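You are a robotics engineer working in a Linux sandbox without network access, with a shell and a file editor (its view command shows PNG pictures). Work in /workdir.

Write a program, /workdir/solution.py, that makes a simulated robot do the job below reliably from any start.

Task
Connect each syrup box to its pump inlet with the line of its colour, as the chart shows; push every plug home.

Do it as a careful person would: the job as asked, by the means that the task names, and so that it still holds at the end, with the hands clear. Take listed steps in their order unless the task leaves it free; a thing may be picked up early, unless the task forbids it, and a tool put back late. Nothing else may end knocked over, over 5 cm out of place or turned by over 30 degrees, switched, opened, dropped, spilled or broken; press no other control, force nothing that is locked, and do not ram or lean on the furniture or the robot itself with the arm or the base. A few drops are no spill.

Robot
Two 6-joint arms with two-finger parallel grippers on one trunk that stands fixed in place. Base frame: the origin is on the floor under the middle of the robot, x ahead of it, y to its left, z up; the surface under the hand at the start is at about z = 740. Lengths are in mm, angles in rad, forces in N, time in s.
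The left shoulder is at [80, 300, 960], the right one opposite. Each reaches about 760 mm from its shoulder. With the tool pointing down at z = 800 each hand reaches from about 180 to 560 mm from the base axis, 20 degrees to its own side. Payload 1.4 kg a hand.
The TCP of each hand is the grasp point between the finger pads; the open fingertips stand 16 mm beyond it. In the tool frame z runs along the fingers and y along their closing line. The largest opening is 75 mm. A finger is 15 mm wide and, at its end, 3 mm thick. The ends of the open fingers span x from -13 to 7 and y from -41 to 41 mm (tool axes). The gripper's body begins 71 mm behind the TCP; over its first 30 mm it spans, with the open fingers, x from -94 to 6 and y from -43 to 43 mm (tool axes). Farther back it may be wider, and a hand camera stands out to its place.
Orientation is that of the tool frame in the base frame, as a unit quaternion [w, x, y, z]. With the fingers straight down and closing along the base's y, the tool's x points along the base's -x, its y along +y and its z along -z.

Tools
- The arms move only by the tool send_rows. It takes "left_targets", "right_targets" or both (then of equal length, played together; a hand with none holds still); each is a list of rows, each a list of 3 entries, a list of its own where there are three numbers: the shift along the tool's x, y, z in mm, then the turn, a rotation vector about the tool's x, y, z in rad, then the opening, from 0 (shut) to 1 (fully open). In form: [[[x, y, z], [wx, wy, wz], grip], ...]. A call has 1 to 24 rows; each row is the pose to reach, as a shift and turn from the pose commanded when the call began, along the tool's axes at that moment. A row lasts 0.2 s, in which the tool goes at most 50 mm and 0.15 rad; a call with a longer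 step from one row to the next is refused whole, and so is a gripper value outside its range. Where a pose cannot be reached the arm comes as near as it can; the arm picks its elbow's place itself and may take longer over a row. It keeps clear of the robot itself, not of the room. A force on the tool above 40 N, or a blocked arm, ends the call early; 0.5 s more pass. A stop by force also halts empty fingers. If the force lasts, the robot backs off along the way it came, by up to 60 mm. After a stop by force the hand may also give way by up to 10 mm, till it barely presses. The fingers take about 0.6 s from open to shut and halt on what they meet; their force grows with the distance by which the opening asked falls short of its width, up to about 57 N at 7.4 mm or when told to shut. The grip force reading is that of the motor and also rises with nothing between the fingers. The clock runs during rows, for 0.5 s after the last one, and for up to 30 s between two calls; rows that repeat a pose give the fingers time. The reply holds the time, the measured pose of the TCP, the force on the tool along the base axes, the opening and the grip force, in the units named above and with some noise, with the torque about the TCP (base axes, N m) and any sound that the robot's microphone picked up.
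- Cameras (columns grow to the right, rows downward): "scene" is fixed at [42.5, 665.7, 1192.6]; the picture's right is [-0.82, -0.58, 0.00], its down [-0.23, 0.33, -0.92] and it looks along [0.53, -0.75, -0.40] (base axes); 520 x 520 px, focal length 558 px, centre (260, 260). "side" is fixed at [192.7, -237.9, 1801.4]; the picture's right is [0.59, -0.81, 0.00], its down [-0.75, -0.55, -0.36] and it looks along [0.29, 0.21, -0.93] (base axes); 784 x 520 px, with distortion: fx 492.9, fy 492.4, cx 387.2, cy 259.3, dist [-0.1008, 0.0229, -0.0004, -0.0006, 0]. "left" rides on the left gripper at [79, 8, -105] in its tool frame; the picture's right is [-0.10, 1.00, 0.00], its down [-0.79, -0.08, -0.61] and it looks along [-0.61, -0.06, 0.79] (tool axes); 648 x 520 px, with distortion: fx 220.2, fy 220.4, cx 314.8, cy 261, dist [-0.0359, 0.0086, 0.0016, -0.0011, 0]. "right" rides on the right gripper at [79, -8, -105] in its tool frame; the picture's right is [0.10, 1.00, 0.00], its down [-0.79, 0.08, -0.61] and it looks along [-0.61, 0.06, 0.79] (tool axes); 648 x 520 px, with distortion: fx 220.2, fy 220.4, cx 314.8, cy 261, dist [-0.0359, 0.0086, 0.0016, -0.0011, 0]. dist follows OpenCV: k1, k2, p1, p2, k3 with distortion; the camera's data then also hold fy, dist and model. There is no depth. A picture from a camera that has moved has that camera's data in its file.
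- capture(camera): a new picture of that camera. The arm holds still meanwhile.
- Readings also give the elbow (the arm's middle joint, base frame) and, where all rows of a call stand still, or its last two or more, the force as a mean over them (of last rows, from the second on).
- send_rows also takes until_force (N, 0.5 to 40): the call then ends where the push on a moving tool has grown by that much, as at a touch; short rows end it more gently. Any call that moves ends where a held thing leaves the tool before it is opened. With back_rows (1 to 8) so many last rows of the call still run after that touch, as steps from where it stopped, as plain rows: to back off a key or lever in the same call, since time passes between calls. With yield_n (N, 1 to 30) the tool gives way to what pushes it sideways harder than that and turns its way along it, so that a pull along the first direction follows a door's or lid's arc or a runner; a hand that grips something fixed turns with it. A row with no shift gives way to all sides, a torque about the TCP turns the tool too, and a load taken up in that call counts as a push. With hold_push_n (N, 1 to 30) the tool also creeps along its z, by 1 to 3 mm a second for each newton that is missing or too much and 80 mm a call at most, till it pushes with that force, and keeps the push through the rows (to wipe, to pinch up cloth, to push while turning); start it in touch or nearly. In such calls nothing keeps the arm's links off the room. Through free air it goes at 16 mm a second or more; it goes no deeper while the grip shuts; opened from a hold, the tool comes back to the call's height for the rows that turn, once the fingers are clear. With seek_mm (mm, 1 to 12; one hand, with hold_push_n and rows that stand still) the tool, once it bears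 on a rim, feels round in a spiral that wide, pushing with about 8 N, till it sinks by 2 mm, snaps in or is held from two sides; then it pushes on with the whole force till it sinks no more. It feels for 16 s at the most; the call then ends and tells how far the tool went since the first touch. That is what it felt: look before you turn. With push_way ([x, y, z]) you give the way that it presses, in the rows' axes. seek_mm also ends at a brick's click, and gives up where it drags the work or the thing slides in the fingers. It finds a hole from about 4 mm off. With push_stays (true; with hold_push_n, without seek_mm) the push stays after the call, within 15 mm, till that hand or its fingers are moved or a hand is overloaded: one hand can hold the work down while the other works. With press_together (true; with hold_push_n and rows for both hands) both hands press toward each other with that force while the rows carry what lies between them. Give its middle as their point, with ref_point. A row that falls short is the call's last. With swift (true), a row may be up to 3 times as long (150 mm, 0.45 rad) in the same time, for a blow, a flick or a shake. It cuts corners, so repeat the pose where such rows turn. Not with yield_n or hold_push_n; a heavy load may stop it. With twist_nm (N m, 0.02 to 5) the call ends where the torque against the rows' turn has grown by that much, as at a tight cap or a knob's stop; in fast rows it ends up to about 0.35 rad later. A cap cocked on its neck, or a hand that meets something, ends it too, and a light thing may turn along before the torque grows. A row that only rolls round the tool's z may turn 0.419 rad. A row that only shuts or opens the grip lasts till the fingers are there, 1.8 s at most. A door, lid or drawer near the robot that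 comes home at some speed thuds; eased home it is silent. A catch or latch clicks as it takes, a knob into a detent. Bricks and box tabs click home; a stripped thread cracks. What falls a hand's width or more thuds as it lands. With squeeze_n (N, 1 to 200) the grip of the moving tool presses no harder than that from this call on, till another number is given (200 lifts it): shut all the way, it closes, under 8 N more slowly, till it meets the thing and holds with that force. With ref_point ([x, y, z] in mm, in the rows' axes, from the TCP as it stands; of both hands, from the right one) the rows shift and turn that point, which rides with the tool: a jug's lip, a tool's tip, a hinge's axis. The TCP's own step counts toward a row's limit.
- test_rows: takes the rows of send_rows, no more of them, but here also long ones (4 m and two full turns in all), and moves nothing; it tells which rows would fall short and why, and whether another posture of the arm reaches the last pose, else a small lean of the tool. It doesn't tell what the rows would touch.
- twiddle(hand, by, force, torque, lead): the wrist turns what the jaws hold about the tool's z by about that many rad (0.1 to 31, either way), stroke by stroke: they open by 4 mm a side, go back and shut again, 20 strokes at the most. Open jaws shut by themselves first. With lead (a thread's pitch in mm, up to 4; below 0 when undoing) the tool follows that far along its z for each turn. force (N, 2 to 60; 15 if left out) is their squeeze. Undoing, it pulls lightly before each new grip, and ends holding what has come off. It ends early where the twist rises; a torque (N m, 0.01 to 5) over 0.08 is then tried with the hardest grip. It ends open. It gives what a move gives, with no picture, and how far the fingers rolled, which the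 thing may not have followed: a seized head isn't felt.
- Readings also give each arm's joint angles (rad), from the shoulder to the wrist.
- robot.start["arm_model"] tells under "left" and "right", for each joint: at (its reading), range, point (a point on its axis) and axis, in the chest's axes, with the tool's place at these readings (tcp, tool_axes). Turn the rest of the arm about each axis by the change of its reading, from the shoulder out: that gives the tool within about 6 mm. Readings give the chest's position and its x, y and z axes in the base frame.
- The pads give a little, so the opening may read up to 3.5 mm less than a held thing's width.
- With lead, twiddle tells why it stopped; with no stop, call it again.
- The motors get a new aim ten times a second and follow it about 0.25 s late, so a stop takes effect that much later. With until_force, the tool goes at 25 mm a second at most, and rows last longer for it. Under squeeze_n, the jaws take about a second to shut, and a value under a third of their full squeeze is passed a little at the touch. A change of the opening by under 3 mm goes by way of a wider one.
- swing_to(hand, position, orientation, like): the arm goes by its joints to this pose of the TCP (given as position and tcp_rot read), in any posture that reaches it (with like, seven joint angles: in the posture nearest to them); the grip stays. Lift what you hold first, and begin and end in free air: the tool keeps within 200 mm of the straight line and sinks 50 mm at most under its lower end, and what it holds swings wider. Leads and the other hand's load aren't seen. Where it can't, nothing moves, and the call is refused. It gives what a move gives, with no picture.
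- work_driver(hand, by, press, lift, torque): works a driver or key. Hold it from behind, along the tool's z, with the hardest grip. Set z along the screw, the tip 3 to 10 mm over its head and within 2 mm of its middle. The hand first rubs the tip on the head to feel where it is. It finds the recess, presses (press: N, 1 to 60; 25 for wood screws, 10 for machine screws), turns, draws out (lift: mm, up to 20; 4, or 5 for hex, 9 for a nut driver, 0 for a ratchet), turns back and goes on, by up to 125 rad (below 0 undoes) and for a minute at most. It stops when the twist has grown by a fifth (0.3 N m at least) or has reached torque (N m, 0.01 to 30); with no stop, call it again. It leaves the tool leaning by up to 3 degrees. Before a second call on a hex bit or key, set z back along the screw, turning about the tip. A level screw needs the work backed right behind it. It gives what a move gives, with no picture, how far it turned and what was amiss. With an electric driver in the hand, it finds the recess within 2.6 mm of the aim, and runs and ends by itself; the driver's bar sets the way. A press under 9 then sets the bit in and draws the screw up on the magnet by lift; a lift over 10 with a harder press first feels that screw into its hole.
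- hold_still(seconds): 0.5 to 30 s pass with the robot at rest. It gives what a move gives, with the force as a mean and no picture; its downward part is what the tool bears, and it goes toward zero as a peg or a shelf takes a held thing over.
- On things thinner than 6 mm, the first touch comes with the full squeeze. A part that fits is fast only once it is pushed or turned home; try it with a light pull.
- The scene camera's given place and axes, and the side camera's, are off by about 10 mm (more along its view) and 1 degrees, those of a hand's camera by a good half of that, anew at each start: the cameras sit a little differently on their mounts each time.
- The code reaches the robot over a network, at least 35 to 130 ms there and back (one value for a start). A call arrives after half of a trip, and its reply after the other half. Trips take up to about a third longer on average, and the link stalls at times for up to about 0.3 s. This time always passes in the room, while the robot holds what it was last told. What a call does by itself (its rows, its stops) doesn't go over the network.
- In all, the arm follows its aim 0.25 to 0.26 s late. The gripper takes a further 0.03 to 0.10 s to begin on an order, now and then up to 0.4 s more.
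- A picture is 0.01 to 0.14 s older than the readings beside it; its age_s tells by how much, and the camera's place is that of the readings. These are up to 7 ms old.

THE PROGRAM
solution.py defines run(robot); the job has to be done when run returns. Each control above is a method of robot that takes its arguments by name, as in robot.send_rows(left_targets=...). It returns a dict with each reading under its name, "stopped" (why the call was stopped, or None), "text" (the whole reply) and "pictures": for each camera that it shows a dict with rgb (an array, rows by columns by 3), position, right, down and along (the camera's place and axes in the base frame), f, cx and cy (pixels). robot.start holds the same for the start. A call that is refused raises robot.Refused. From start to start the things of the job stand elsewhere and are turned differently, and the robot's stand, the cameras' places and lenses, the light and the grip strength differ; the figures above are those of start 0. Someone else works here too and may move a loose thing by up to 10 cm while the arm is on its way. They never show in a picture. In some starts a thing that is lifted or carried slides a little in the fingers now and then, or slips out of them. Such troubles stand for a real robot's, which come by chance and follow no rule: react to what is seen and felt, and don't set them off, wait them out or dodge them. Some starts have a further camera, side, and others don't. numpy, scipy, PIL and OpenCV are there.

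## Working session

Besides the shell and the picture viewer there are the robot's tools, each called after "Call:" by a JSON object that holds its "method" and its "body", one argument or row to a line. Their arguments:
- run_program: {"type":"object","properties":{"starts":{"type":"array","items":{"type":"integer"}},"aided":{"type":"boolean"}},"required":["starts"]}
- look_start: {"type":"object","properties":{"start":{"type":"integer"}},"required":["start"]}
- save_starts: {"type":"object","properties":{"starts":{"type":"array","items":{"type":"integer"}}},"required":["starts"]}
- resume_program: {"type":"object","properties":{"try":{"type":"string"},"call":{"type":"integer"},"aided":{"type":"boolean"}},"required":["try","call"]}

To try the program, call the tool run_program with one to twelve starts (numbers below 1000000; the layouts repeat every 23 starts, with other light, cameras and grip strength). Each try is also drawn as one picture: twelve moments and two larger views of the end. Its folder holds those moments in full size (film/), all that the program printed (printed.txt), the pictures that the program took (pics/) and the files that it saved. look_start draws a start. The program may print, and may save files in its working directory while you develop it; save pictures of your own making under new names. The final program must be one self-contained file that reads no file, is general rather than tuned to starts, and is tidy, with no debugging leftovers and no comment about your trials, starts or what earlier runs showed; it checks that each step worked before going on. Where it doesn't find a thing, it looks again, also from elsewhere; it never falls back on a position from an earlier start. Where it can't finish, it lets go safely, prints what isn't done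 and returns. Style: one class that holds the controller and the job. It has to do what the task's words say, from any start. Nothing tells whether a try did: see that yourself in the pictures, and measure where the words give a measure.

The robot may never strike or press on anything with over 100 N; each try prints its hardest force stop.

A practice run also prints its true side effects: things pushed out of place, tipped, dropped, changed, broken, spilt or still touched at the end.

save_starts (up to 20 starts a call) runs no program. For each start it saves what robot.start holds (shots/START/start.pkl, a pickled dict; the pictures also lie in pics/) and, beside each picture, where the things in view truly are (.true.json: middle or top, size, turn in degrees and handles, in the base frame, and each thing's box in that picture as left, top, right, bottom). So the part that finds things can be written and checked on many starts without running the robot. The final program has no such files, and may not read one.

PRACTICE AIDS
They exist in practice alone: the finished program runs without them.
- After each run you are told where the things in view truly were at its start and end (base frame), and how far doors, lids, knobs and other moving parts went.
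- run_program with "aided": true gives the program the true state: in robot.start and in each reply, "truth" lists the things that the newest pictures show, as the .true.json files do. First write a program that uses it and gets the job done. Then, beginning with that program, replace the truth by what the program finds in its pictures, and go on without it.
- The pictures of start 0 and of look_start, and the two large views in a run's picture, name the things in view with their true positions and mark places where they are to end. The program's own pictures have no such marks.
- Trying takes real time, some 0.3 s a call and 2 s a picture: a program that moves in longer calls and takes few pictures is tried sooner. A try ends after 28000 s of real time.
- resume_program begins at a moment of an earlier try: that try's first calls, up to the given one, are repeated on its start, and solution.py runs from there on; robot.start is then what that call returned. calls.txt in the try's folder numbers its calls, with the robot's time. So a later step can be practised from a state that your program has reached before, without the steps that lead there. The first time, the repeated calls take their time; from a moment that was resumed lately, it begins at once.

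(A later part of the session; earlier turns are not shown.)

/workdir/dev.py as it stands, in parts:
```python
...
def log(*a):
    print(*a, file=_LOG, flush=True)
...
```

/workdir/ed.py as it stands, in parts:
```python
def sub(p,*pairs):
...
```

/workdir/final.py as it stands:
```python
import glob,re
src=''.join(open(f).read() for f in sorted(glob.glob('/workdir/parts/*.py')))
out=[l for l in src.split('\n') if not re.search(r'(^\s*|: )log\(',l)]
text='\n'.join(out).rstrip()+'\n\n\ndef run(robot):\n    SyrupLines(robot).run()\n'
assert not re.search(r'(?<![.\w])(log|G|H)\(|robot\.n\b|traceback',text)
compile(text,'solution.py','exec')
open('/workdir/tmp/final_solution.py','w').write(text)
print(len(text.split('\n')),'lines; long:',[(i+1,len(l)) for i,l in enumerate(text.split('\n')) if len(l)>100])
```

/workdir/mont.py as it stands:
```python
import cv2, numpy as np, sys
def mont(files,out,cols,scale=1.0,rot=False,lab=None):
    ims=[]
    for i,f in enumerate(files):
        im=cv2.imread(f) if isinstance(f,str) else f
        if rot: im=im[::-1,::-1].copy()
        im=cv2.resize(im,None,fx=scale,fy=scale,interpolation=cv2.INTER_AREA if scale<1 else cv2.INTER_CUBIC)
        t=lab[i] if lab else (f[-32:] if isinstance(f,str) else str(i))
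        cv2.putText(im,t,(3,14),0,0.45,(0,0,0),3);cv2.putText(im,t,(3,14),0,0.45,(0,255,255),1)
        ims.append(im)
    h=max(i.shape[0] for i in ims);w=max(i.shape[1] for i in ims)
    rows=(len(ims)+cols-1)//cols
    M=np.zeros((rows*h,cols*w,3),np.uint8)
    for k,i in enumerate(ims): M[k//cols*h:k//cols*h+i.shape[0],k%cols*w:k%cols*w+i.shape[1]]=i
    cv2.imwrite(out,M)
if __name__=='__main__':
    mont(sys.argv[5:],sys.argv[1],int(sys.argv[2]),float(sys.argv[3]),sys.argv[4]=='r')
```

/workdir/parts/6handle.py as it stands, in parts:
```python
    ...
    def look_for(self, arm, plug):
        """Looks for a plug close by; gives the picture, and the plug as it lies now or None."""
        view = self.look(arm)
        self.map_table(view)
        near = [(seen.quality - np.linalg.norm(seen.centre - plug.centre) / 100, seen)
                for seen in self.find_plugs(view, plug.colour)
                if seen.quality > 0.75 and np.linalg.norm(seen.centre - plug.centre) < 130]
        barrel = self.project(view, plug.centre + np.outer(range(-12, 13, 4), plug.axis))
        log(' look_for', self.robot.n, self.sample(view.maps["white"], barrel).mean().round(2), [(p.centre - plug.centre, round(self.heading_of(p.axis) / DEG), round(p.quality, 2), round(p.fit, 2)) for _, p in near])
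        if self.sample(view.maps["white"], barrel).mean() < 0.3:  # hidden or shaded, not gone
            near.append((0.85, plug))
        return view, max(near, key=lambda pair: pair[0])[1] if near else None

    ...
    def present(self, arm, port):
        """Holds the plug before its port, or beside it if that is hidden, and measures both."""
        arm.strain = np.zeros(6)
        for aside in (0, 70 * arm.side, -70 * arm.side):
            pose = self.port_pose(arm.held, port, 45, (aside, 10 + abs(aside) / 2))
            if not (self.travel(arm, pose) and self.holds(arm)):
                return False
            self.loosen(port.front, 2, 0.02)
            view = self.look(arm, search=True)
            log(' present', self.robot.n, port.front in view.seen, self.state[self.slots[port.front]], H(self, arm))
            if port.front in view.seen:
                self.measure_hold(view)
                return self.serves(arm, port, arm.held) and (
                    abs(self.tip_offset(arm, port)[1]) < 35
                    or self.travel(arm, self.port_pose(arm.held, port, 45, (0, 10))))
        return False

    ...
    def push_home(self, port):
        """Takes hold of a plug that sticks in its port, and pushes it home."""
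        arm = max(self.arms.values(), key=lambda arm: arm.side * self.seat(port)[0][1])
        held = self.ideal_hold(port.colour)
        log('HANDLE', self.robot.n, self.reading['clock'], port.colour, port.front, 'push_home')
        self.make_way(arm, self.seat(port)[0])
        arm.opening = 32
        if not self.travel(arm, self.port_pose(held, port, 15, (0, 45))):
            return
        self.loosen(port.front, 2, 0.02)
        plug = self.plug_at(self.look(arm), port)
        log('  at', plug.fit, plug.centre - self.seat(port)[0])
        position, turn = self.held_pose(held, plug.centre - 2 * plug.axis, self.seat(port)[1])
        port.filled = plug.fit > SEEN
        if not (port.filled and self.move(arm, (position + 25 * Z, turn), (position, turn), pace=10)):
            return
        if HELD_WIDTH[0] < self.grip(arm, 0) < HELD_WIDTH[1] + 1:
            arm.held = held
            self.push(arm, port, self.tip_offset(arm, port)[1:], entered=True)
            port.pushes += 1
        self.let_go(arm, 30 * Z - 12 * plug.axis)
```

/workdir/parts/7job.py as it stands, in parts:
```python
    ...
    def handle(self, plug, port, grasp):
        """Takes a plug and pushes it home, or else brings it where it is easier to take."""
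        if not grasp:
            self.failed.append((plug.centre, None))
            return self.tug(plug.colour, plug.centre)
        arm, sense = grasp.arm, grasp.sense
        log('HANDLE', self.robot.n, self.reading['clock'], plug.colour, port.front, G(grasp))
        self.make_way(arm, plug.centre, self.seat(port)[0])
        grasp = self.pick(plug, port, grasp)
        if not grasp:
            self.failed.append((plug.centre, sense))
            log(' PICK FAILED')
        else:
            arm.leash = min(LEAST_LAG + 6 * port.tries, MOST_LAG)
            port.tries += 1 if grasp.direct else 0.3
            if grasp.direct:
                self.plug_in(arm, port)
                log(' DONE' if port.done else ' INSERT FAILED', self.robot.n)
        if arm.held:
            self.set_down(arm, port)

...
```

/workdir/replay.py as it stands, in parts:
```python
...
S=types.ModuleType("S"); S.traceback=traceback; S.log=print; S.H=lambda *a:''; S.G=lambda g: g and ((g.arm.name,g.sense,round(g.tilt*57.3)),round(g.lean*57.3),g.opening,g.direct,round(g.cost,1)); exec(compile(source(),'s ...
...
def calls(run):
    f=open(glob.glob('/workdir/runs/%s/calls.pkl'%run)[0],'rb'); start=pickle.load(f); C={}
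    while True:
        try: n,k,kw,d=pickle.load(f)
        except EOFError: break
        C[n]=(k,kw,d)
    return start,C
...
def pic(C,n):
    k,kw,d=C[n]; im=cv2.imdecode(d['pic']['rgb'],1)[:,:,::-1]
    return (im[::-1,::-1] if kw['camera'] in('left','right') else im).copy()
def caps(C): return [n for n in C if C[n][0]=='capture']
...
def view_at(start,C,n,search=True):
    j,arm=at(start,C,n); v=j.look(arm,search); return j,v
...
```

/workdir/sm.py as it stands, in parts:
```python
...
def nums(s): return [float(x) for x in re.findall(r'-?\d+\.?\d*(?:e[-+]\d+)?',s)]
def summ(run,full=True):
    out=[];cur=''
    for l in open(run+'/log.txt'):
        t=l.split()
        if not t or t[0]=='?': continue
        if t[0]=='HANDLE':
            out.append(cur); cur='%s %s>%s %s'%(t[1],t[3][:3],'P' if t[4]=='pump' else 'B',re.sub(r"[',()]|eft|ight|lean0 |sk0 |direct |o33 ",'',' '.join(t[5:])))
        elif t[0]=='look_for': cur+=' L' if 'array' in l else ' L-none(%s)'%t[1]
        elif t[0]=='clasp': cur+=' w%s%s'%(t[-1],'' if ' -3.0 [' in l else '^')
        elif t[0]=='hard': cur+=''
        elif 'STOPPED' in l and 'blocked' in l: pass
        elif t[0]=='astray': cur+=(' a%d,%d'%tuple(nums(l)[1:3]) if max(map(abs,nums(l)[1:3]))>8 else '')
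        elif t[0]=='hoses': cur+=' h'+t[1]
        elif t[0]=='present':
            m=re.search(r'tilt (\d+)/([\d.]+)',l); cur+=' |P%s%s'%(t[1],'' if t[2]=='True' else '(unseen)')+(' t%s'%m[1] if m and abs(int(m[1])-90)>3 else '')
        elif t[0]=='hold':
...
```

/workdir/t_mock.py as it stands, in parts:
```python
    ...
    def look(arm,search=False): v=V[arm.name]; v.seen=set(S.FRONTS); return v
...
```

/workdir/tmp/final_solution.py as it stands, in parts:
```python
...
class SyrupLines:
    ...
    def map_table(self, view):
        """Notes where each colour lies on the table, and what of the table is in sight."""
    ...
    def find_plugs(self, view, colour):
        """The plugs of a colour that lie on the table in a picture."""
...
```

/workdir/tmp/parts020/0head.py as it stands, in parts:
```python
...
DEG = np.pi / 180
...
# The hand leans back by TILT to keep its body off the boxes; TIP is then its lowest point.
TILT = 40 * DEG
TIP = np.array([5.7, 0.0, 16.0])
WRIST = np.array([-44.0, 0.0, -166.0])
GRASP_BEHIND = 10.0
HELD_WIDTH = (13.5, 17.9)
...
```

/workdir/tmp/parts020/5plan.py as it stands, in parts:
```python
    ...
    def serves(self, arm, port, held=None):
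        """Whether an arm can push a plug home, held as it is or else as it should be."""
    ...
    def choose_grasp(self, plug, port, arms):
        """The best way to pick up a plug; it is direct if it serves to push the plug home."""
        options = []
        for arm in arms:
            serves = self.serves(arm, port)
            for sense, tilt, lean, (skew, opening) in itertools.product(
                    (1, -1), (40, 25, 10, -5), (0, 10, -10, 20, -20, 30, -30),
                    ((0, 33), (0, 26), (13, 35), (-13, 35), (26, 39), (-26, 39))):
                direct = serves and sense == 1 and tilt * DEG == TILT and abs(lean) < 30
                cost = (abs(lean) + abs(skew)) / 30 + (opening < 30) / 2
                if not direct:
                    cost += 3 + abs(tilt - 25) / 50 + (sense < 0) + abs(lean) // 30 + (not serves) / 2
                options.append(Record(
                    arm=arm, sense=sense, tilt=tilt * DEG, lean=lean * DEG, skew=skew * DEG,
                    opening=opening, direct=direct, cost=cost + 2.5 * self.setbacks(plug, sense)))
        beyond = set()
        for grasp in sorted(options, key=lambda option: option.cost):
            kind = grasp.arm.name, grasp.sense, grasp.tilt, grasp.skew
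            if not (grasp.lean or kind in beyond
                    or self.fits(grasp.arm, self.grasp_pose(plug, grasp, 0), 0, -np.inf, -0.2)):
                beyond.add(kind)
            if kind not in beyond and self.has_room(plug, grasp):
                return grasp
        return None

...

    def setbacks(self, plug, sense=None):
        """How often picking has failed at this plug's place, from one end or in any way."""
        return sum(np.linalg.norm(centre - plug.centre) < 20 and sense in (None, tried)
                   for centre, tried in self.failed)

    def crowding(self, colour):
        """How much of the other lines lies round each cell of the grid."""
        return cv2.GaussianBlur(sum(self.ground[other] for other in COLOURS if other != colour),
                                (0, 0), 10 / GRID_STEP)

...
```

```bash
cd /workdir && grep -m12 "?" runs/020_start60/log.txt | cut -c1-150; grep "? blue pump" runs/020_start60/log.txt | cut -c1-120; python3 - <<'EOF'
from replay import *
st,C=calls('020_start60'); cs=caps(C)
ns=[c for c in cs if c<=32][-3:]+[c for c in cs if c<=497][-3:]
mont([pic(C,n) for n in ns],'tmp/a.jpg',3,1,lab=['%d %s'%(n,C[n][1]['camera']) for n in ns])
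EOF
```

```text
   ? red pump [ 436. -406.  749.] -89 1.48 ('right', 1, 40) lean0 sk0 o33 direct 0.0 0.0
   ? red red [440. 181. 749.] 98 1.41 ('left', 1, 40) lean0 sk-26 o39 direct 0.9 18.1
   ? yellow pump [ 523. -421.  749.] -84 1.4 ('right', 1, 40) lean20 sk0 o33 direct 0.7 -0.8
   ? yellow yellow [511. 179. 749.] 93 1.32 ('left', 1, 40) lean-10 sk-13 o35 direct 0.8 9.3
   ? blue blue [ 357. -391.  749.] -89 1.44 ('right', 1, 40) lean0 sk0 o33 direct 0.0 12.8
   ? blue pump [354. 210. 749.] 90 1.42 ('right', 1, 40) lean0 sk0 o33 direct 0.0 -4.4
   ? orange orange [ 465. -273.  749.] -110 1.47 ('right', 1, 40) lean0 sk26 o39 direct 0.9 13.4
   ? orange pump [402. 286. 749.] 99 1.4 ('left', 1, 40) lean0 sk-13 o35 direct 0.4 0.4
   ? green green [ 399. -287.  749.] -122 1.47 ('right', 1, 10) lean0 sk13 o35 relay 3.7 16.2
   ? green pump [461. 272. 749.] 106 1.47 ('left', 1, 10) lean0 sk0 o33 relay 3.8 1.0
   ? red pump [ 436. -406.  749.] -88 1.46 ('right', 1, 40) lean0 sk0 o33 direct 0.0 0.0
   ? red red [441. 181. 749.] 98 1.41 ('left', 1, 40) lean0 sk-26 o39 direct 0.9 18.1
   ? blue pump [354. 210. 749.] 90 1.42 ('right', 1, 40) lean0 sk0 o33 direct 0.0 -4.4
   ? blue pump [353. 210. 749.] 91 1.34 ('right', 1, 40) lean0 sk0 o33 direct 2.5 -1.4
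   ? blue pump [354. 210. 749.] 90 1.38 ('left', -1, 25) lean0 sk0 o33 relay 4.0 0.6
   ? blue pump [354. 208. 749.] 90 1.41 ('left', -1, 25) lean0 sk0 o33 relay 4.0 0.6
   ? blue pump [353. 209. 749.] 90 1.42 ('left', -1, 25) lean0 sk0 o33 relay 4.0 0.6
   ? blue pump [353. 210. 749.] 90 1.44 ('left', -1, 25) lean0 sk0 o33 relay 4.0 0.6
   ? blue pump [353. 210. 749.] 91 1.35 ('left', -1, 25) lean0 sk0 o33 relay 4.0 0.6
   ? blue pump [366. 221. 749.] 71 1.36 ('left', -1, 25) lean0 sk0 o33 relay 4.0 2.3
   ? blue pump [365. 222. 749.] 69 1.4 ('left', -1, 25) lean0 sk0 o33 relay 4.0 2.2
   ? blue pump [346. 212. 749.] 68 1.37 ('left', -1, 25) lean0 sk0 o33 relay 4.0 0.5
   ? blue pump [346. 212. 749.] 67 1.41 ('left', -1, 25) lean0 sk0 o33 relay 4.0 0.5
   ? blue pump [366. 280. 749.] 84 1.38 ('left', 1, 40) lean0 sk0 o33 direct 0.0 -2.2
```

View /workdir/tmp/a.jpg

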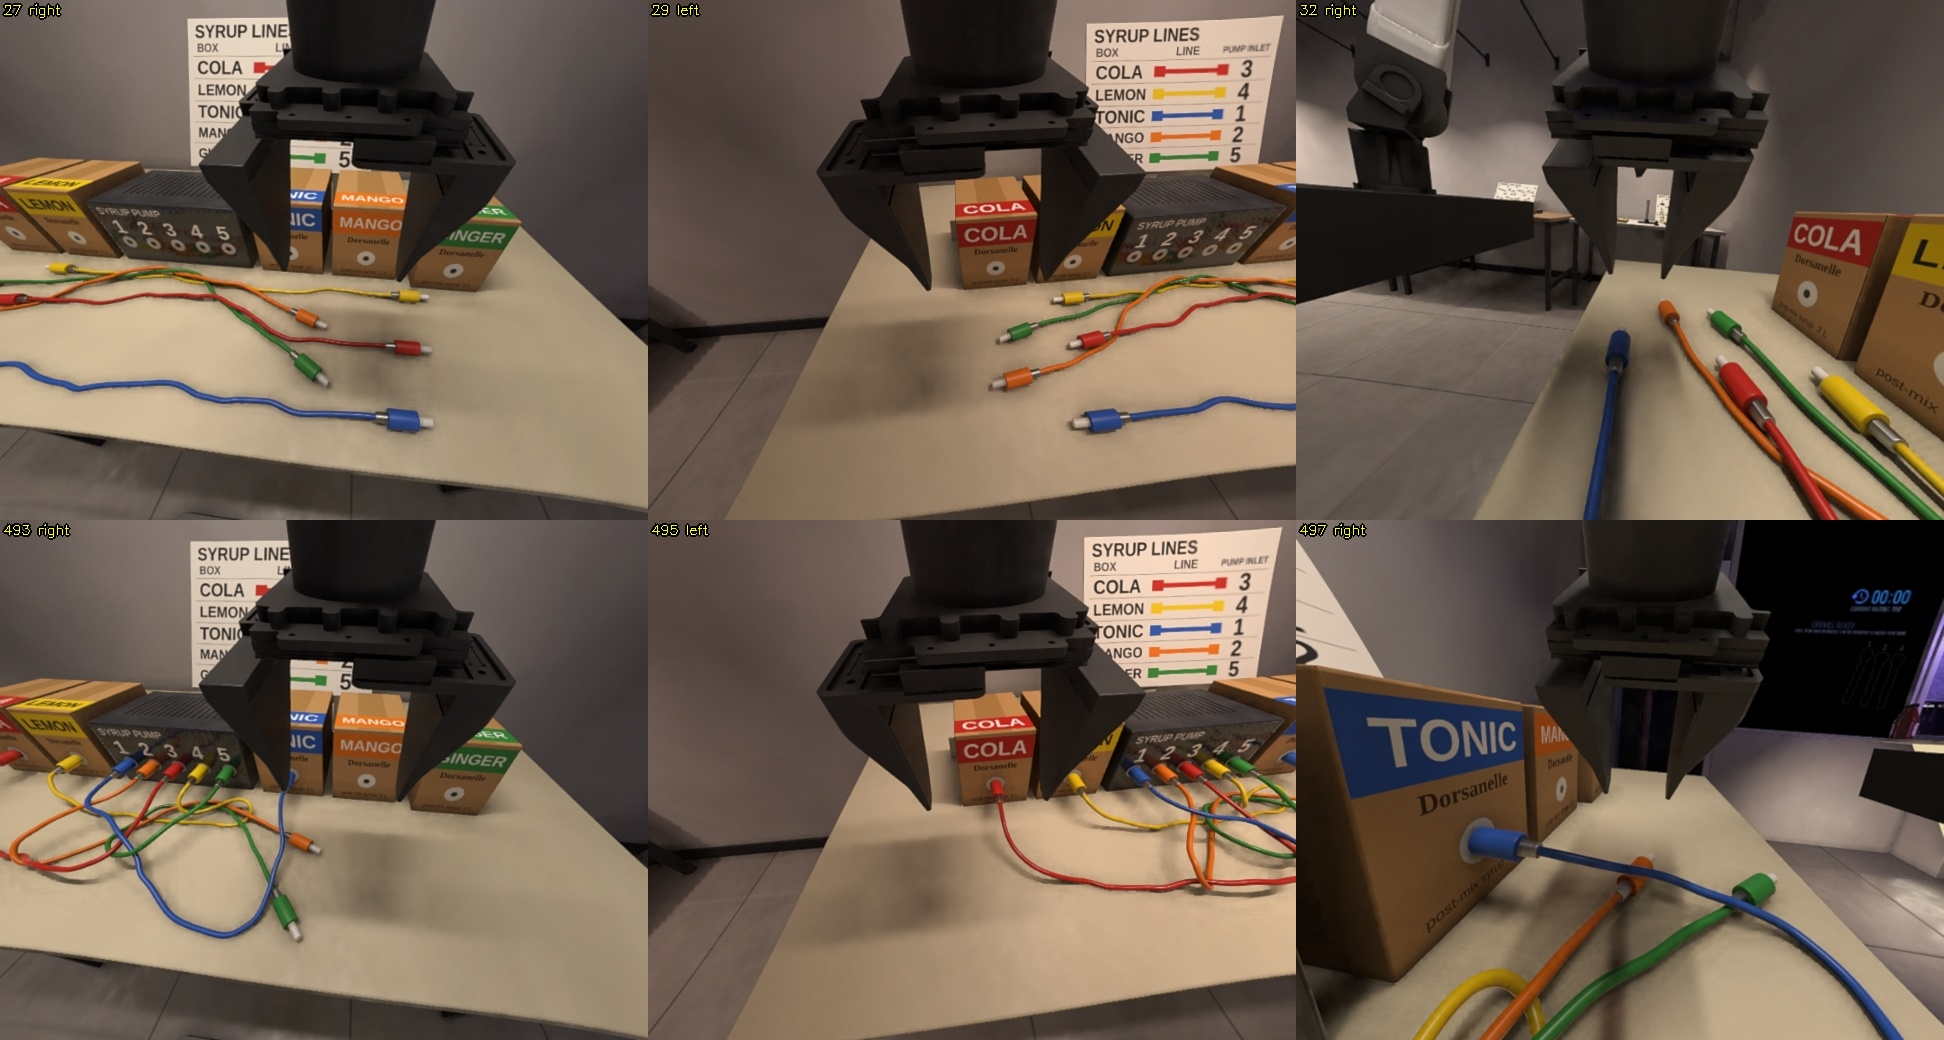

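```bash
cd /workdir && cat > t_hov.py <<'EOF'
from replay import *
import re
from sm import nums
S.log=lambda *a:None
tot=0
for run in sorted(sum((glob.glob('runs/'+p) for p in sys.argv[1:]),[])):
    st,C=calls(run[5:])
    for l in open(run+'/log.txt'):
        t=l.split()
        if t and t[0]=='HANDLE': col=t[3]
        if t and t[0]=='look_for':
            tot+=1
            n=int(t[1]); x=nums(l.replace('float64',''))
            if len(x)>4 and np.linalg.norm(x[2:4])<7: continue
            o=[]
            for search in (False,True):
                j,v=view_at(st,C,n,search); j.map_table(v); P,R=v.tool
                pl=sorted(j.find_plugs(v,col),key=lambda p:np.linalg.norm(p.centre-P))[:1]
                o.append((sorted(s[0] for s in v.seen),[(p.centre[:2].round().tolist(),float(p.quality.round(2))) for p in pl]))
            print(run[5:],n,col,v.arm.name,x[1:4],*o)
print(tot)
EOF
python3 t_hov.py '020*' '019*'
```

```text
019_start29 33 blue right [0.08, -4.94, -10.43] ([], [([284.0, 173.0], 1.04)]) (['r', 'y'], [([289.0, 183.0], 1.39)])
019_start32 105 green right [0.21, -6.78, 16.64] ([], [([355.0, 206.0], 1.41)]) (['r', 'y'], [([360.0, 187.0], 1.34)])
019_start32 443 red right [0.25, -8.01, 7.04] ([], [([349.0, 156.0], 1.45)]) ([], [([349.0, 156.0], 1.45)])
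019_start37 32 blue right [0.47, -6.74, 20.55] ([], [([347.0, 230.0], 1.3)]) ([], [([347.0, 230.0], 1.3)])
019_start37 40 blue right [0.39, -7.09, 21.33] ([], [([346.0, 231.0], 1.32)]) ([], [([346.0, 231.0], 1.32)])
019_start37 234 green right [0.71, 5.1, -15.77] (['o', 'p'], [([364.0, -128.0], 1.06)]) (['o', 'p'], [([364.0, -128.0], 1.06)])
019_start37 524 red left [0.25, 0.13, 10.28] (['p', 'y'], [([412.0, 135.0], 1.19)]) (['p', 'y'], [([412.0, 135.0], 1.19)])
019_start38 174 blue left [0.1, -8.9, -11.22] ([], [([281.0, -168.0], 1.31)]) (['g', 'o'], [([285.0, -157.0], 1.31)])
019_start38 386 green left [0.19, -7.72, -4.84] ([], [([317.0, -127.0], 1.43)]) (['g', 'o'], [([325.0, -120.0], 1.35)])
019_start64 32 blue left [0.0, -1.63, -9.44] (['r', 'y'], [([282.0, 225.0], 1.24)]) (['r', 'y'], [([282.0, 225.0], 1.24)])
019_start64 596 yellow left [0.31, -6.07, 27.6] (['b', 'g', 'p'], [([434.0, 45.0], 1.25)]) (['b', 'g', 'p'], [([434.0, 45.0], 1.25)])
019_start64 658 yellow left [0.43, -5.49, 28.34] (['g', 'p'], [([434.0, 45.0], 1.24)]) (['g', 'p'], [([434.0, 45.0], 1.24)])
020_start51 244 red right [0.38, -7.03, 4.55] ([], [([293.0, 66.0], 1.29)]) ([], [([293.0, 66.0], 1.29)])
020_start60 32 blue right [0.43, -7.19, 20.08] ([], [([346.0, 230.0], 1.25)]) ([], [([346.0, 230.0], 1.25)])
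020_start60 40 blue right [0.44, -7.64, 21.71] ([], [([346.0, 231.0], 1.26)]) ([], [([346.0, 231.0], 1.26)])
020_start60 224 green right [0.05, 8.46, 6.66] (['p', 'r', 'y'], [([486.0, 151.0], 1.21)]) (['p', 'r', 'y'], [([486.0, 151.0], 1.21)])
020_start60 320 red left [0.38, 58.14, -75.54] (['b', 'g', 'o'], [([348.0, -99.0], 1.28)]) (['b', 'g', 'o'], [([348.0, -99.0], 1.28)])
020_start60 497 orange right [0.34] (['b', 'o'], []) (['b', 'o'], [])
020_start60 504 orange right [0.32] (['b', 'o'], []) (['b', 'o'], [])
020_start69 278 green right [1.0, 9.46, -81.74] (['g', 'o', 'p', 'y'], [([467.0, -26.0], 0.64)]) (['g', 'o', 'p', 'y'], [([467.0, -26.0], 0.64)])
020_start69 280 green right [0.83, 3.28, 26.22] (['b', 'g', 'o', 'p'], [([477.0, -45.0], 1.0)]) (['b', 'g', 'o', 'p'], [([477.0, -45.0], 1.0)])
020_start69 282 green right [0.08, -23.15, 11.36] (['p'], [([454.0, -33.0], 1.18)]) (['p'], [([454.0, -33.0], 1.18)])
020_start72 372 orange right [0.14] (['g', 'o'], []) (['g', 'o'], [])
020_start87 468 green right [0.15, 98.09, 59.34] (['b', 'g', 'p'], [([367.0, -129.0], 1.35)]) (['b', 'g', 'p'], [([367.0, -129.0], 1.35)])
291
```

```bash
cd /workdir && cat > /tmp/p.py <<'EOF'
from ed import sub
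sub('0head.py',"TILT = 40 * DEG","TILT = 42 * DEG\nOTHER_TILTS = (25 * DEG, 10 * DEG, -5 * DEG)","GRASP_BEHIND = 10.0","GRASP_BEHIND = 11.0")
sub('5plan.py',
("            serves = self.serves(arm, port)\n","        beyond = set()"),
'''            serves, far_over = self.serves(arm, port), arm.side * plug.centre[1] < -150
            for sense, tilt, lean, (skew, opening) in itertools.product(
                    (1, -1), (TILT, *OTHER_TILTS), (0, 10, -10, 20, -20, 30, -30),
                    ((0, 33), (0, 26), (13, 35), (-13, 35), (26, 39), (-26, 39))):
                direct = serves and sense == 1 and tilt == TILT and abs(lean) < 30
                cost = ((abs(lean) + abs(skew)) / 30 + abs(lean) // 30 + (opening < 30) / 2
                        + 0.9 * far_over + 2.5 * self.setbacks(plug, (arm.name, sense)))
                if not direct:
                    cost += 3 + abs(tilt / DEG - 25) / 50 + (sense < 0) + (not serves) / 2
                options.append(Record(arm=arm, sense=sense, tilt=tilt, lean=lean * DEG,
                                      skew=skew * DEG, opening=opening, direct=direct, cost=cost))
''',
("    def setbacks(","    def crowding("),
'''    def setbacks(self, plug, way=None):
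        """How often picking has failed at this plug's place, in one way or in any."""
        return sum(np.linalg.norm(centre - plug.centre) < 20 and way in (None, tried)
                   for centre, tried in self.failed)

''')
sub('7job.py',"arm, sense = grasp.arm, grasp.sense","arm, way = grasp.arm, (grasp.arm.name, grasp.sense)",
 "self.failed.append((plug.centre, sense))","self.failed.append((plug.centre, way))")
sub('6handle.py',"""        view = self.look(arm)
        self.map_table(view)""","""        view = self.look(arm, search=True)
        self.map_table(view)""",
 ".mean() < 0.3:  # hidden",".mean() < 0.4:  # hidden",
 "plug.centre - 2 * plug.axis, self.seat","plug.centre - 3 * plug.axis, self.seat")
EOF
python3 /tmp/p.py; grep -n "40\b" parts/*.py | grep -i "tilt"; python3 t_mock.py 2>&1 | tail -3 | cut -c1-100; python3 t_near.py 020_start60 29 | cut -c1-120; for s in "020_start58:HANDLE 149" "020_start60:HANDLE 221" "020_start87:HANDLE 275" "020_start57:HANDLE 346" "020_start72:HANDLE 404"; do ./lg.sh "${s%%:*}" "${s##*:}" 24 | cut -c1-210; done
```

```text
HANDLE 70 162.79999999999976 yellow yellow push_home
  at 0.0 [-2.    0.02  0.  ]
[np.True_, np.True_][np.True_, np.True_][np.True_, np.True_][np.True_, np.True_][np.True_, np.True_]
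29 pump [559.25 -29.47   0.02] [('red', 'r'), ('red', 'p'), ('yellow', 'y'), ('yellow', 'p'), ('blue', 'b'), ('blue', 'p
   ? red pump [ 436. -406.  749.] -89 1.48 (('right', 1, 42), 0, 33, True, np.float64(0.0)) 0.0
   ? red red [440. 181. 749.] 98 1.41 (('left', 1, 42), 0, 39, True, np.float64(0.9)) 18.1
   ? yellow pump [ 523. -421.  749.] -84 1.4 (('right', 1, 42), 20, 33, True, np.float64(0.7)) -0.8
   ? yellow yellow [511. 179. 749.] 93 1.32 (('left', 1, 42), -10, 35, True, np.float64(0.8)) 9.3
   ? blue blue [ 357. -391.  749.] -89 1.44 (('right', 1, 42), 0, 33, True, np.float64(0.0)) 12.8
   ? blue pump [354. 210. 749.] 90 1.42 (('left', 1, 42), 10, 35, True, np.float64(0.8)) -3.6
   ? orange orange [ 465. -273.  749.] -110 1.47 (('right', 1, 42), 0, 39, True, np.float64(0.9)) 13.4
   ? orange pump [402. 286. 749.] 99 1.4 (('left', 1, 42), 0, 35, True, np.float64(0.4)) 0.4
   ? green green [ 399. -287.  749.] -122 1.47 (('right', 1, 10), 0, 35, False, np.float64(3.7)) 16.2
   ? green pump [461. 272. 749.] 106 1.47 (('left', 1, 10), 0, 33, False, np.float64(3.8)) 1.0
-> blue pump 0.4s

HANDLE 149 236.8 red pump ('right', 1, 40) lean-10 sk0 o33 direct 0.3
 look_for 151 0.14 [(array([0.91, -0.67, -0.51]), -95, (1.48), (1.0))]
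 clasp 155 ('right', 1, 40) lean-10 sk0 o33 direct 0.3 -3.0 [0.56 0.3 2.55] width 16.7
 lag 13
 lag 13
 present 161 True [500.57 -21.03 0.03] held [-5.69 0. 16.95] 40.7
 hold 161 [0. 0. 0.] 0.0 0.61
 astray [-16. -11. -5.]
 astray [-14. -8. -2.]
 astray [-12. -5. -1.]
 gap 11 167 True [-12.47 -2.24 1.67] [10.31 -3.56 -20.01 -42.35 -28.9 11.17]
 astray [-6. -1. 0.]
 gap 5 170 True [-5.74 1.57 1.59] [10.48 -3.12 -21.42 -43.75 -24.98 8.32]
 hold 170 [0. 0. 0.25] 4.0 0.77
 peck 171 [0. 1.6] [1.67 1.25 1. ] F 3.0 [1.36 -0.29 2.29] [-5.2, -4.1, -0.4] F 6.5 [2.89 -0.74 2.76] [-9.2, -4.5, -0.6] F 10.0 [4.12 -0.84 3.42] [-13.6, -4.6, -0.1]
 peck 176 [-0.79 -0.6 ] [0.4 0.14 -1.91] F 3.0 [1.23 -0.51 -1.14] [-4.6, -3.8, 0.1] F 6.5 [2.26 -0.85 -0.73] [-8.9, -3.6, 0.1] F 10.0 [3.4 -1.02 -0.02] [-13.3, -3.7, -0.2]
 peck 181 [-0.63 4.1 ] [0.11 0.7 2.5 ] F 3.0 [1.21 -0.35 2.99] [-3.3, -2.6, -1.0] F 6.5 [2.55 -0.61 3.51] [-9.0, -3.8, 0.1]

HANDLE 221 352.0 green pump ('right', 1, 40) lean0 sk26 o39 direct 0.9
 look_for 224 0.05 [(array([8.46, 6.66, 0.23]), -14, (1.21), (0.6))]
 clasp 228 ('right', 1, 40) lean0 sk26 o39 direct 0.9 -3.0 [-0.71 -1.68 4. ] width 17.1
 present 236 True [558.66 -30.51 0.02] held [-8.9 0. 16.25] 40.2
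 hold 236 [0. -0.3 6.25] 0.0 0.37
 astray [-13. 4. -1.]
 gap 11 240 True [-10.52 -1.06 2.36] [-1.15 -1.21 -0.86 -2.23 10.9 -4.41]
 gap 5 242 True [-4.57 0.97 1.38] [-1.46 -2.63 0.62 -1.7 11.3 -2.55]
 hold 242 [0. 0. -1.] -2.0 0.66
 peck 243 [0. 1.6] [3.94 -0.39 0.63]
 peck 244 [0. 1.6] [5.11 -0.61 0.59]
 peck 245 [0. 1.6] [3.46 -0.81 0.64]
 peck 246 [0. 1.6] [3.22 -0.91 0.85] F 3.0 [3.8 -2.71 3.91] [-4.4, -0.2, 1.1] F 3.0 [4.22 -2.45 3.72] [-7.0, -1.6, 1.4] F 6.5 [5.32 -2.35 3.63] [-9.3, -1.1, 0.8] F 10.0 [6.21 -2.11 3.7 ] [-14.8, -1.2, 1.4]
 peck 252 [0.78 -0.6 ] [3.91 -0.67 -1.11]
 peck 253 [0.78 -0.6 ] [2.85 -0.69 -1.92] F 3.0 [0.68 -1.25 -0.82] [-3.8, -0.2, 0.8] F 6.5 [1.54 -0.99 -0.92] [-8.0, 0.1, 0.0] F 10.0 [2.63 -1.06 -0.65] [-11.5, -1.4, 0.2]
 peck 258 [1.16 4.1 ] [-0.21 -1.07 -1.05] F 3.0 [0.5 -1.07 -0.79] [-3.5, -0.5, -1.2] F 6.5 [1.06 -1.07 -0.11] [-6.7, 0.8, -1.3]

HANDLE 275 408.8 red red ('left', 1, 40) lean0 sk-26 o39 direct 0.9
 look_for 277 0.2 [(array([-0.8 , 2.72, -0.21]), 78, (1.17), (0.4))]
 hoses 10.0
 clasp 281 ('left', 1, 40) lean0 sk-26 o33 direct 0.9 5.5 [1.62 0.68 -1.71] width 16.7
 present 287 True [478.79 325.09 0. ] held [-4.31 -0. 17.87] 39.9
 hold 287 [0. 0. 7.75] 0.0 0.67
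 gap 11 290 True [-10.8 -0.93 1.26] [-4.37 -4.05 1.98 -4.57 2.38 -4.37]
 gap 5 292 True [-6.69 0.47 1.59] [-3.54 -2.53 -2.3 -1.1 2.42 -5.24]
 hold 292 [0. 0. -0.25] -3.0 1.01
 peck 293 [0. 1.6] [1.22 0.34 -2.15] F 3.0 [0.25 0.88 -1.65] [-3.5, -1.4, -0.2] F 6.5 [1.26 0.62 -0.69] [-5.8, -0.6, 0.7] F 10.0 [2.31 0.79 0.16] [-10.5, -1.2, 0.8]
 peck 298 [-0.28 -0.6 ] [-0. -0.55 -5.97] F 3.0 [0.59 0.31 -4.7 ] [-1.8, -0.7, -0.3] F 6.5 [1.37 -0.66 -4.04] [-6.4, 0.3, 1.8] F 10.0 [2.3 -1.16 -3.48] [-9.7, -0.5, 1.0]
 peck 303 [0.19 4.1 ] [0.13 0.01 -1.08] F 3.0 [0.39 1.01 -0.38] [-2.9, 0.2, -0.4] F 6.5 [1.44 1.19 0.25] [-6.9, -0.5, 1.6] F 10.0 [2.23 0.26 1.14] [-10.8, -1.7, 1.6]
 peck 308 [2.12 1.6 ] [-0.18 3.12 -4. ] F 3.0 [0.62 3.95 -3.34] [-3.3, -0.2, 0.8] F 6.5 [1.33 3.22 -2.45] [-6.8, -0.3, -0.4] F 10.0 [2.35 2.63 -1.79] [-12.1, -1.2, 1.0]

HANDLE 346 522.6 red red ('left', 1, 40) lean0 sk0 o33 direct 0.0
 look_for 348 0.01 [(array([-0.11, -1.18, -0.5 ]), 66, (1.2), (0.48))]
 clasp 352 ('left', 1, 40) lean0 sk0 o33 direct 0.0 -3.0 [-1.14 -1.04 3.11] width 16.4
 present 357 True [464.88 334.84 0.08] held [-8.26 0. 16.63] 40.3
 hold 357 [0. 0. -0.5] 0.0 0.55
 gap 11 360 True [-11.08 1.13 1.99] [0.51 0.39 3.34 -8.12 3.63 -3.89]
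 astray [-6. -2. 0.]
 gap 5 363 True [-5.7 -0.57 1.38] [-2.5 -0.15 1.81 -8.51 4.8 -3.03]
 hold 363 [0. 0. 0.] -0.25 0.88
 peck 364 [0. 1.6] [2.18 -0.39 -0.69] F 3.0 [0.99 0.49 0.82] [-1.4, -0.1, -1.0] F 6.5 [2.02 -0.32 1.94] [-4.6, -1.2, -2.2]#367 STOPPED row 1 F 10.0 [2.29 0.32 0.3 ] [1.2, -0.2, 0.0]
 peck 371 [0.19 -0.6 ] [-0.97 -0.22 -1.38] F 3.0 [0.36 0.25 -0.47] [-8.2, -1.0, 6.3] F 6.5 [1.25 0.77 0.41] [-9.8, -0.7, 4.9]#374 STOPPED row 1 F 10.0 [1.95 0.31 -0.02] [0.0, 0.3, 0.4]
 peck 378 [0.32 4.1 ] [0.26 0.09 -0.02] F 3.0 [0.66 0.33 1.03] [-1.7, -1.0, -1.3] F 6.5 [1.73 -0.86 1.76] [-4.6, -0.2, -2.4]#381 STOPPED row 1 F 10.0 [2.12 0.16 -0.04] [0.6, 0.6, 0.4]
 peck 385 [2.15 1.6 ] [-0.99 0.38 -1.39]

HANDLE 404 630.6 green green ('right', 1, 40) lean20 sk13 o35 direct 1.1
 look_for 406 0.21 [(array([0.42, -0.3 , -0.35]), -86, (0.96), (0.6)), (array([0.16, 0.12, -0.16]), -86, (0.92), (0.54))]
 clasp 410 ('right', 1, 40) lean20 sk13 o35 direct 1.1 -3.0 [1.09 2.56 7.15] width 16.3
 lag 16
 present 416 True [540.02 -501.85 -0.15] held [-4.43 -0. 16.48] 41.5
 hold 416 [0. 0.6 -5.5] 0.0 0.32
 astray [-13. 4. -2.]
 gap 11 420 True [-12.56 -1.01 2.11] [-4.12 -0.78 -3.01 -7.99 3.55 -6.87]
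 gap 5 422 True [-5.97 -0.19 0.78] [-4.2 0.21 -9.35 -0.31 1.75 -9.67]
 hold 422 [0. 0.3 0. ] -1.5 0.49
 peck 423 [0. 1.6] [-1. 2.53 -3.34] F 3.0 [0.73 3.02 -2.59] [-2.1, 1.2, -0.6] F 6.5 [2.17 4.2 -1.89] [-4.4, 1.0, -1.1] F 10.0 [3.37 4.77 -1.11] [-8.5, 2.6, -2.1]
 peck 428 [-1.81 -0.6 ] [-1.24 0.23 -6.04] F 3.0 [0.47 0.3 -5.5 ] [-2.5, 0.6, -0.2] F 6.5 [1.77 0.98 -4.47] [-6.2, 0.8, 0.2] F 10.0 [2.87 1.71 -3.85] [-10.2, 2.4, -0.3]
 peck 433 [-1.47 4.1 ] [0.07 -0.97 -0.28] F 3.0 [0.42 -0.6 0.34] [-2.3, 0.2, 0.1] F 6.5 [1.57 0.06 1.12] [-5.4, 1.2, -0.1] F 10.0 [2.52 0.36 1.84] [-10.2, 2.5, -0.7]
 peck 438 [1.66 1.6 ] [0.25 1.99 -2.07] F 3.0 [0.66 2.17 -1.09] [-3.3, 1.0, 0.9] F 6.5 [1.93 2.9 -0.37] [-6.8, 1.6, 0.9]
```

```bash
cd /workdir && cat > t_pk2.py <<'EOF'
import glob,numpy as np
from sm import nums
A=[]
for run in sorted(glob.glob('runs/01[89]*')+glob.glob('runs/020*')):
    P=[]
    for l in open(run+'/log.txt'):
        t=l.split()
        if not t: continue
        if t[0]=='HANDLE': P=[]; h=[]; name=t[1]+t[3][0]+('P' if t[4]=='pump' else 'B')
        if t[0]=='hold': h.append(nums(l))
        if t[0]=='peck': pk=nums(l)
        if t[0]=='F' and t[1]=='3.0' and (not P or P[-1][0]!=pk[0]): P.append((pk[0],pk[2],*nums(l)[2:4],pk[5]))
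        if t[0] in('DONE','INSERT') and P:
            A.append((run[5:],name,t[0],sum(x[3] for x in h),sum(x[4] for x in h),P)); P=[]
print(len(A),np.bincount([len(a[5]) for a in A if a[2]=='DONE']))
for a in A:
    if len(a[5])>3: print(*a[:3],'z%.1f p%.1f'%a[3:5],' '.join('(%.0f,%.1f)'%p[2:4] for p in a[5]))
X=np.array([(a[3],a[4],a[5][-1][3],a[5][-1][1]) for a in A if a[2]=='DONE'])
print(np.linalg.lstsq(np.c_[X[:,:2],np.ones(len(X))],X[:,2],rcond=None)[0],np.percentile(X[:,2],[2,10,50,90,98]))
Q=np.array([(p[3],a[2]=='DONE' and p is a[5][-1]) for a in A for p in a[5][:1]])
for lo in range(-4,4): m=(Q[:,0]>=lo)&(Q[:,0]<lo+1); print(lo,m.sum(),Q[m,1].mean().round(2) if m.any() else '')
EOF
python3 t_pk2.py
```

```text
370 [  0 285  51   6   7   1   1   2   1]
018_start41 255gB DONE z-1.0 p-1.0 (1,0.1) (1,-1.7) (1,0.2) (1,0.1)
018_start41 336rB DONE z-0.5 p-1.0 (-1,0.7) (3,-4.7) (2,1.1) (4,-2.1) (3,-2.1) (0,1.0) (0,0.6)
018_start41 627yB DONE z1.8 p0.2 (2,-2.4) (2,-4.0) (2,1.0) (0,0.7)
018_start45 428gB INSERT z6.5 p-2.8 (-1,0.4) (0,-1.8) (1,-0.4) (3,-1.2) (-0,-0.7) (0,-2.0) (2,-3.2) (-0,-3.2) (2,1.9) (-1,1.2)
018_start46 61bB DONE z-0.2 p-0.5 (-0,1.0) (-1,-4.8) (0,1.4) (0,0.6)
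018_start49 417gB INSERT z11.0 p-3.2 (1,-2.5) (1,-5.9) (1,-0.3) (4,2.8)
018_start50 161gP INSERT z0.8 p-0.2 (-2,-0.6) (1,-3.9) (-1,1.3) (3,-3.6) (-1,-0.9) (-2,-0.8) (4,-4.0) (-2,-2.2) (3,1.8) (-3,3.7)
018_start56 31bP INSERT z-5.2 p1.5 (1,1.3) (0,-2.0) (-1,2.1) (4,1.6) (-4,-1.8) (-1,1.6)
019_start31 174oP DONE z1.0 p-0.8 (-1,-1.5) (1,-3.7) (0,1.8) (1,0.1)
019_start32 267gB DONE z3.5 p-2.2 (1,-1.1) (1,-1.7) (1,-0.9) (1,-1.1) (1,-1.7) (0,-2.3)
019_start37 114oP DONE z2.0 p-1.0 (2,-3.2) (0,-3.9) (-0,1.0) (2,-1.6) (-1,0.6)
019_start39 347rB INSERT z3.8 p-2.0 (-0,-1.1) (-0,-1.2) (-0,-0.3) (0,-1.1)
020_start110 173gP DONE z0.0 p-0.8 (1,0.9) (-2,-1.9) (2,2.0) (2,0.9)
020_start51 393yB DONE z8.2 p-1.8 (0,2.3) (-1,-6.5) (1,4.2) (1,4.1)
020_start57 346rB DONE z-0.5 p-0.5 (0,0.8) (0,-0.5) (0,1.0) (0,-0.7) (1,1.1) (0,-0.6) (1,-1.6) (-0,-1.4)
020_start58 149rP INSERT z0.5 p4.8 (-0,2.3) (-1,-1.1) (-0,3.0) (0,-0.2) (-0,0.6) (-1,-0.9) (0,-3.7) (-0,-3.2) (1,2.6) (-2,2.2)
020_start60 221gP INSERT z3.2 p-2.2 (-3,3.9) (-1,-0.8) (-1,-0.8) (4,-2.0) (-2,-0.3) (0,-2.3) (0,-3.7) (-0,-3.6) (0,-2.3) (-1,-0.7)
020_start72 404gB DONE z-2.5 p-2.2 (3,-2.6) (0,-5.5) (-1,0.3) (2,-1.1) (-2,-1.2) (1,-0.1) (1,-0.9)
020_start87 275rB INSERT z7.2 p-3.2 (1,-1.6) (0,-4.7) (1,-0.4) (4,-3.3) (-0,-3.3) (0,-1.8) (2,-5.1) (2,-4.6) (1,5.5) (-0,7.1)
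020_start87 394oB DONE z-1.0 p0.0 (0,1.0) (-1,-1.1) (-1,1.7) (0,1.4)
[0.06270902 0.19638957 0.83194468] [-1.3216 -0.237   0.85    1.46    2.021 ]
-4 1 0.0
-3 5 0.0
-2 8 0.25
-1 37 0.7
0 175 0.87
1 125 0.78
2 14 0.43
3 4 0.25
```

```bash
cd /workdir && python3 final.py && awk 'length>100 {print FILENAME": "FNR": "$0}' parts/*.py | grep -v "log(" 
```

```text
1651 lines; long: [(336, 101), (644, 101), (646, 101), (889, 101), (1097, 102), (1110, 102), (1443, 102), (1552, 101), (1567, 103), (1571, 102)]
parts/1motion.py: 238:         self.send(arm, self.steps(arm, arm.aim, arm.joints + arm.lead.mean(axis=0) + arm.strain, 45))
parts/2vision.py: 299:         """Places at a height over the table where a colour is as thick as a plug, thickest first."""
parts/2vision.py: 301:         thick = cv2.GaussianBlur(self.sample(image, self.project(view, grid)), (0, 0), 7 / GRID_STEP)
parts/4chart.py: 28:             np.zeros((90, 90), np.float32), [20 + 2 * np.int32(stroke).reshape(-1, 2)], False, 1, 8))
parts/5plan.py: 192:         costs = (self.distance(centres, here) / 150 + self.distance(centres, self.seat(port)[0]) / 400
parts/5plan.py: 205:                   for taker in self.arms.values() if self.serves(taker, port) for skew in (0.3, -0.3)]
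parts/6handle.py: 332:         if not (port.filled and self.move(arm, (position + 25 * Z, turn), (position, turn), pace=10)):
parts/7job.py: 103:             grasp = None if setbacks in (3, 5) else self.choose_grasp(plug, port, self.arms.values())
parts/7job.py: 118:                 cost += 2.5 * any(ends[0] < self.front(its.front)[0][1] < ends[1] for _, its in others)
parts/7job.py: 122:                     cost -= np.clip((235 - abs(plug.centre[1] - self.front("pump")[0][1])) / 15, 0, 6)
```

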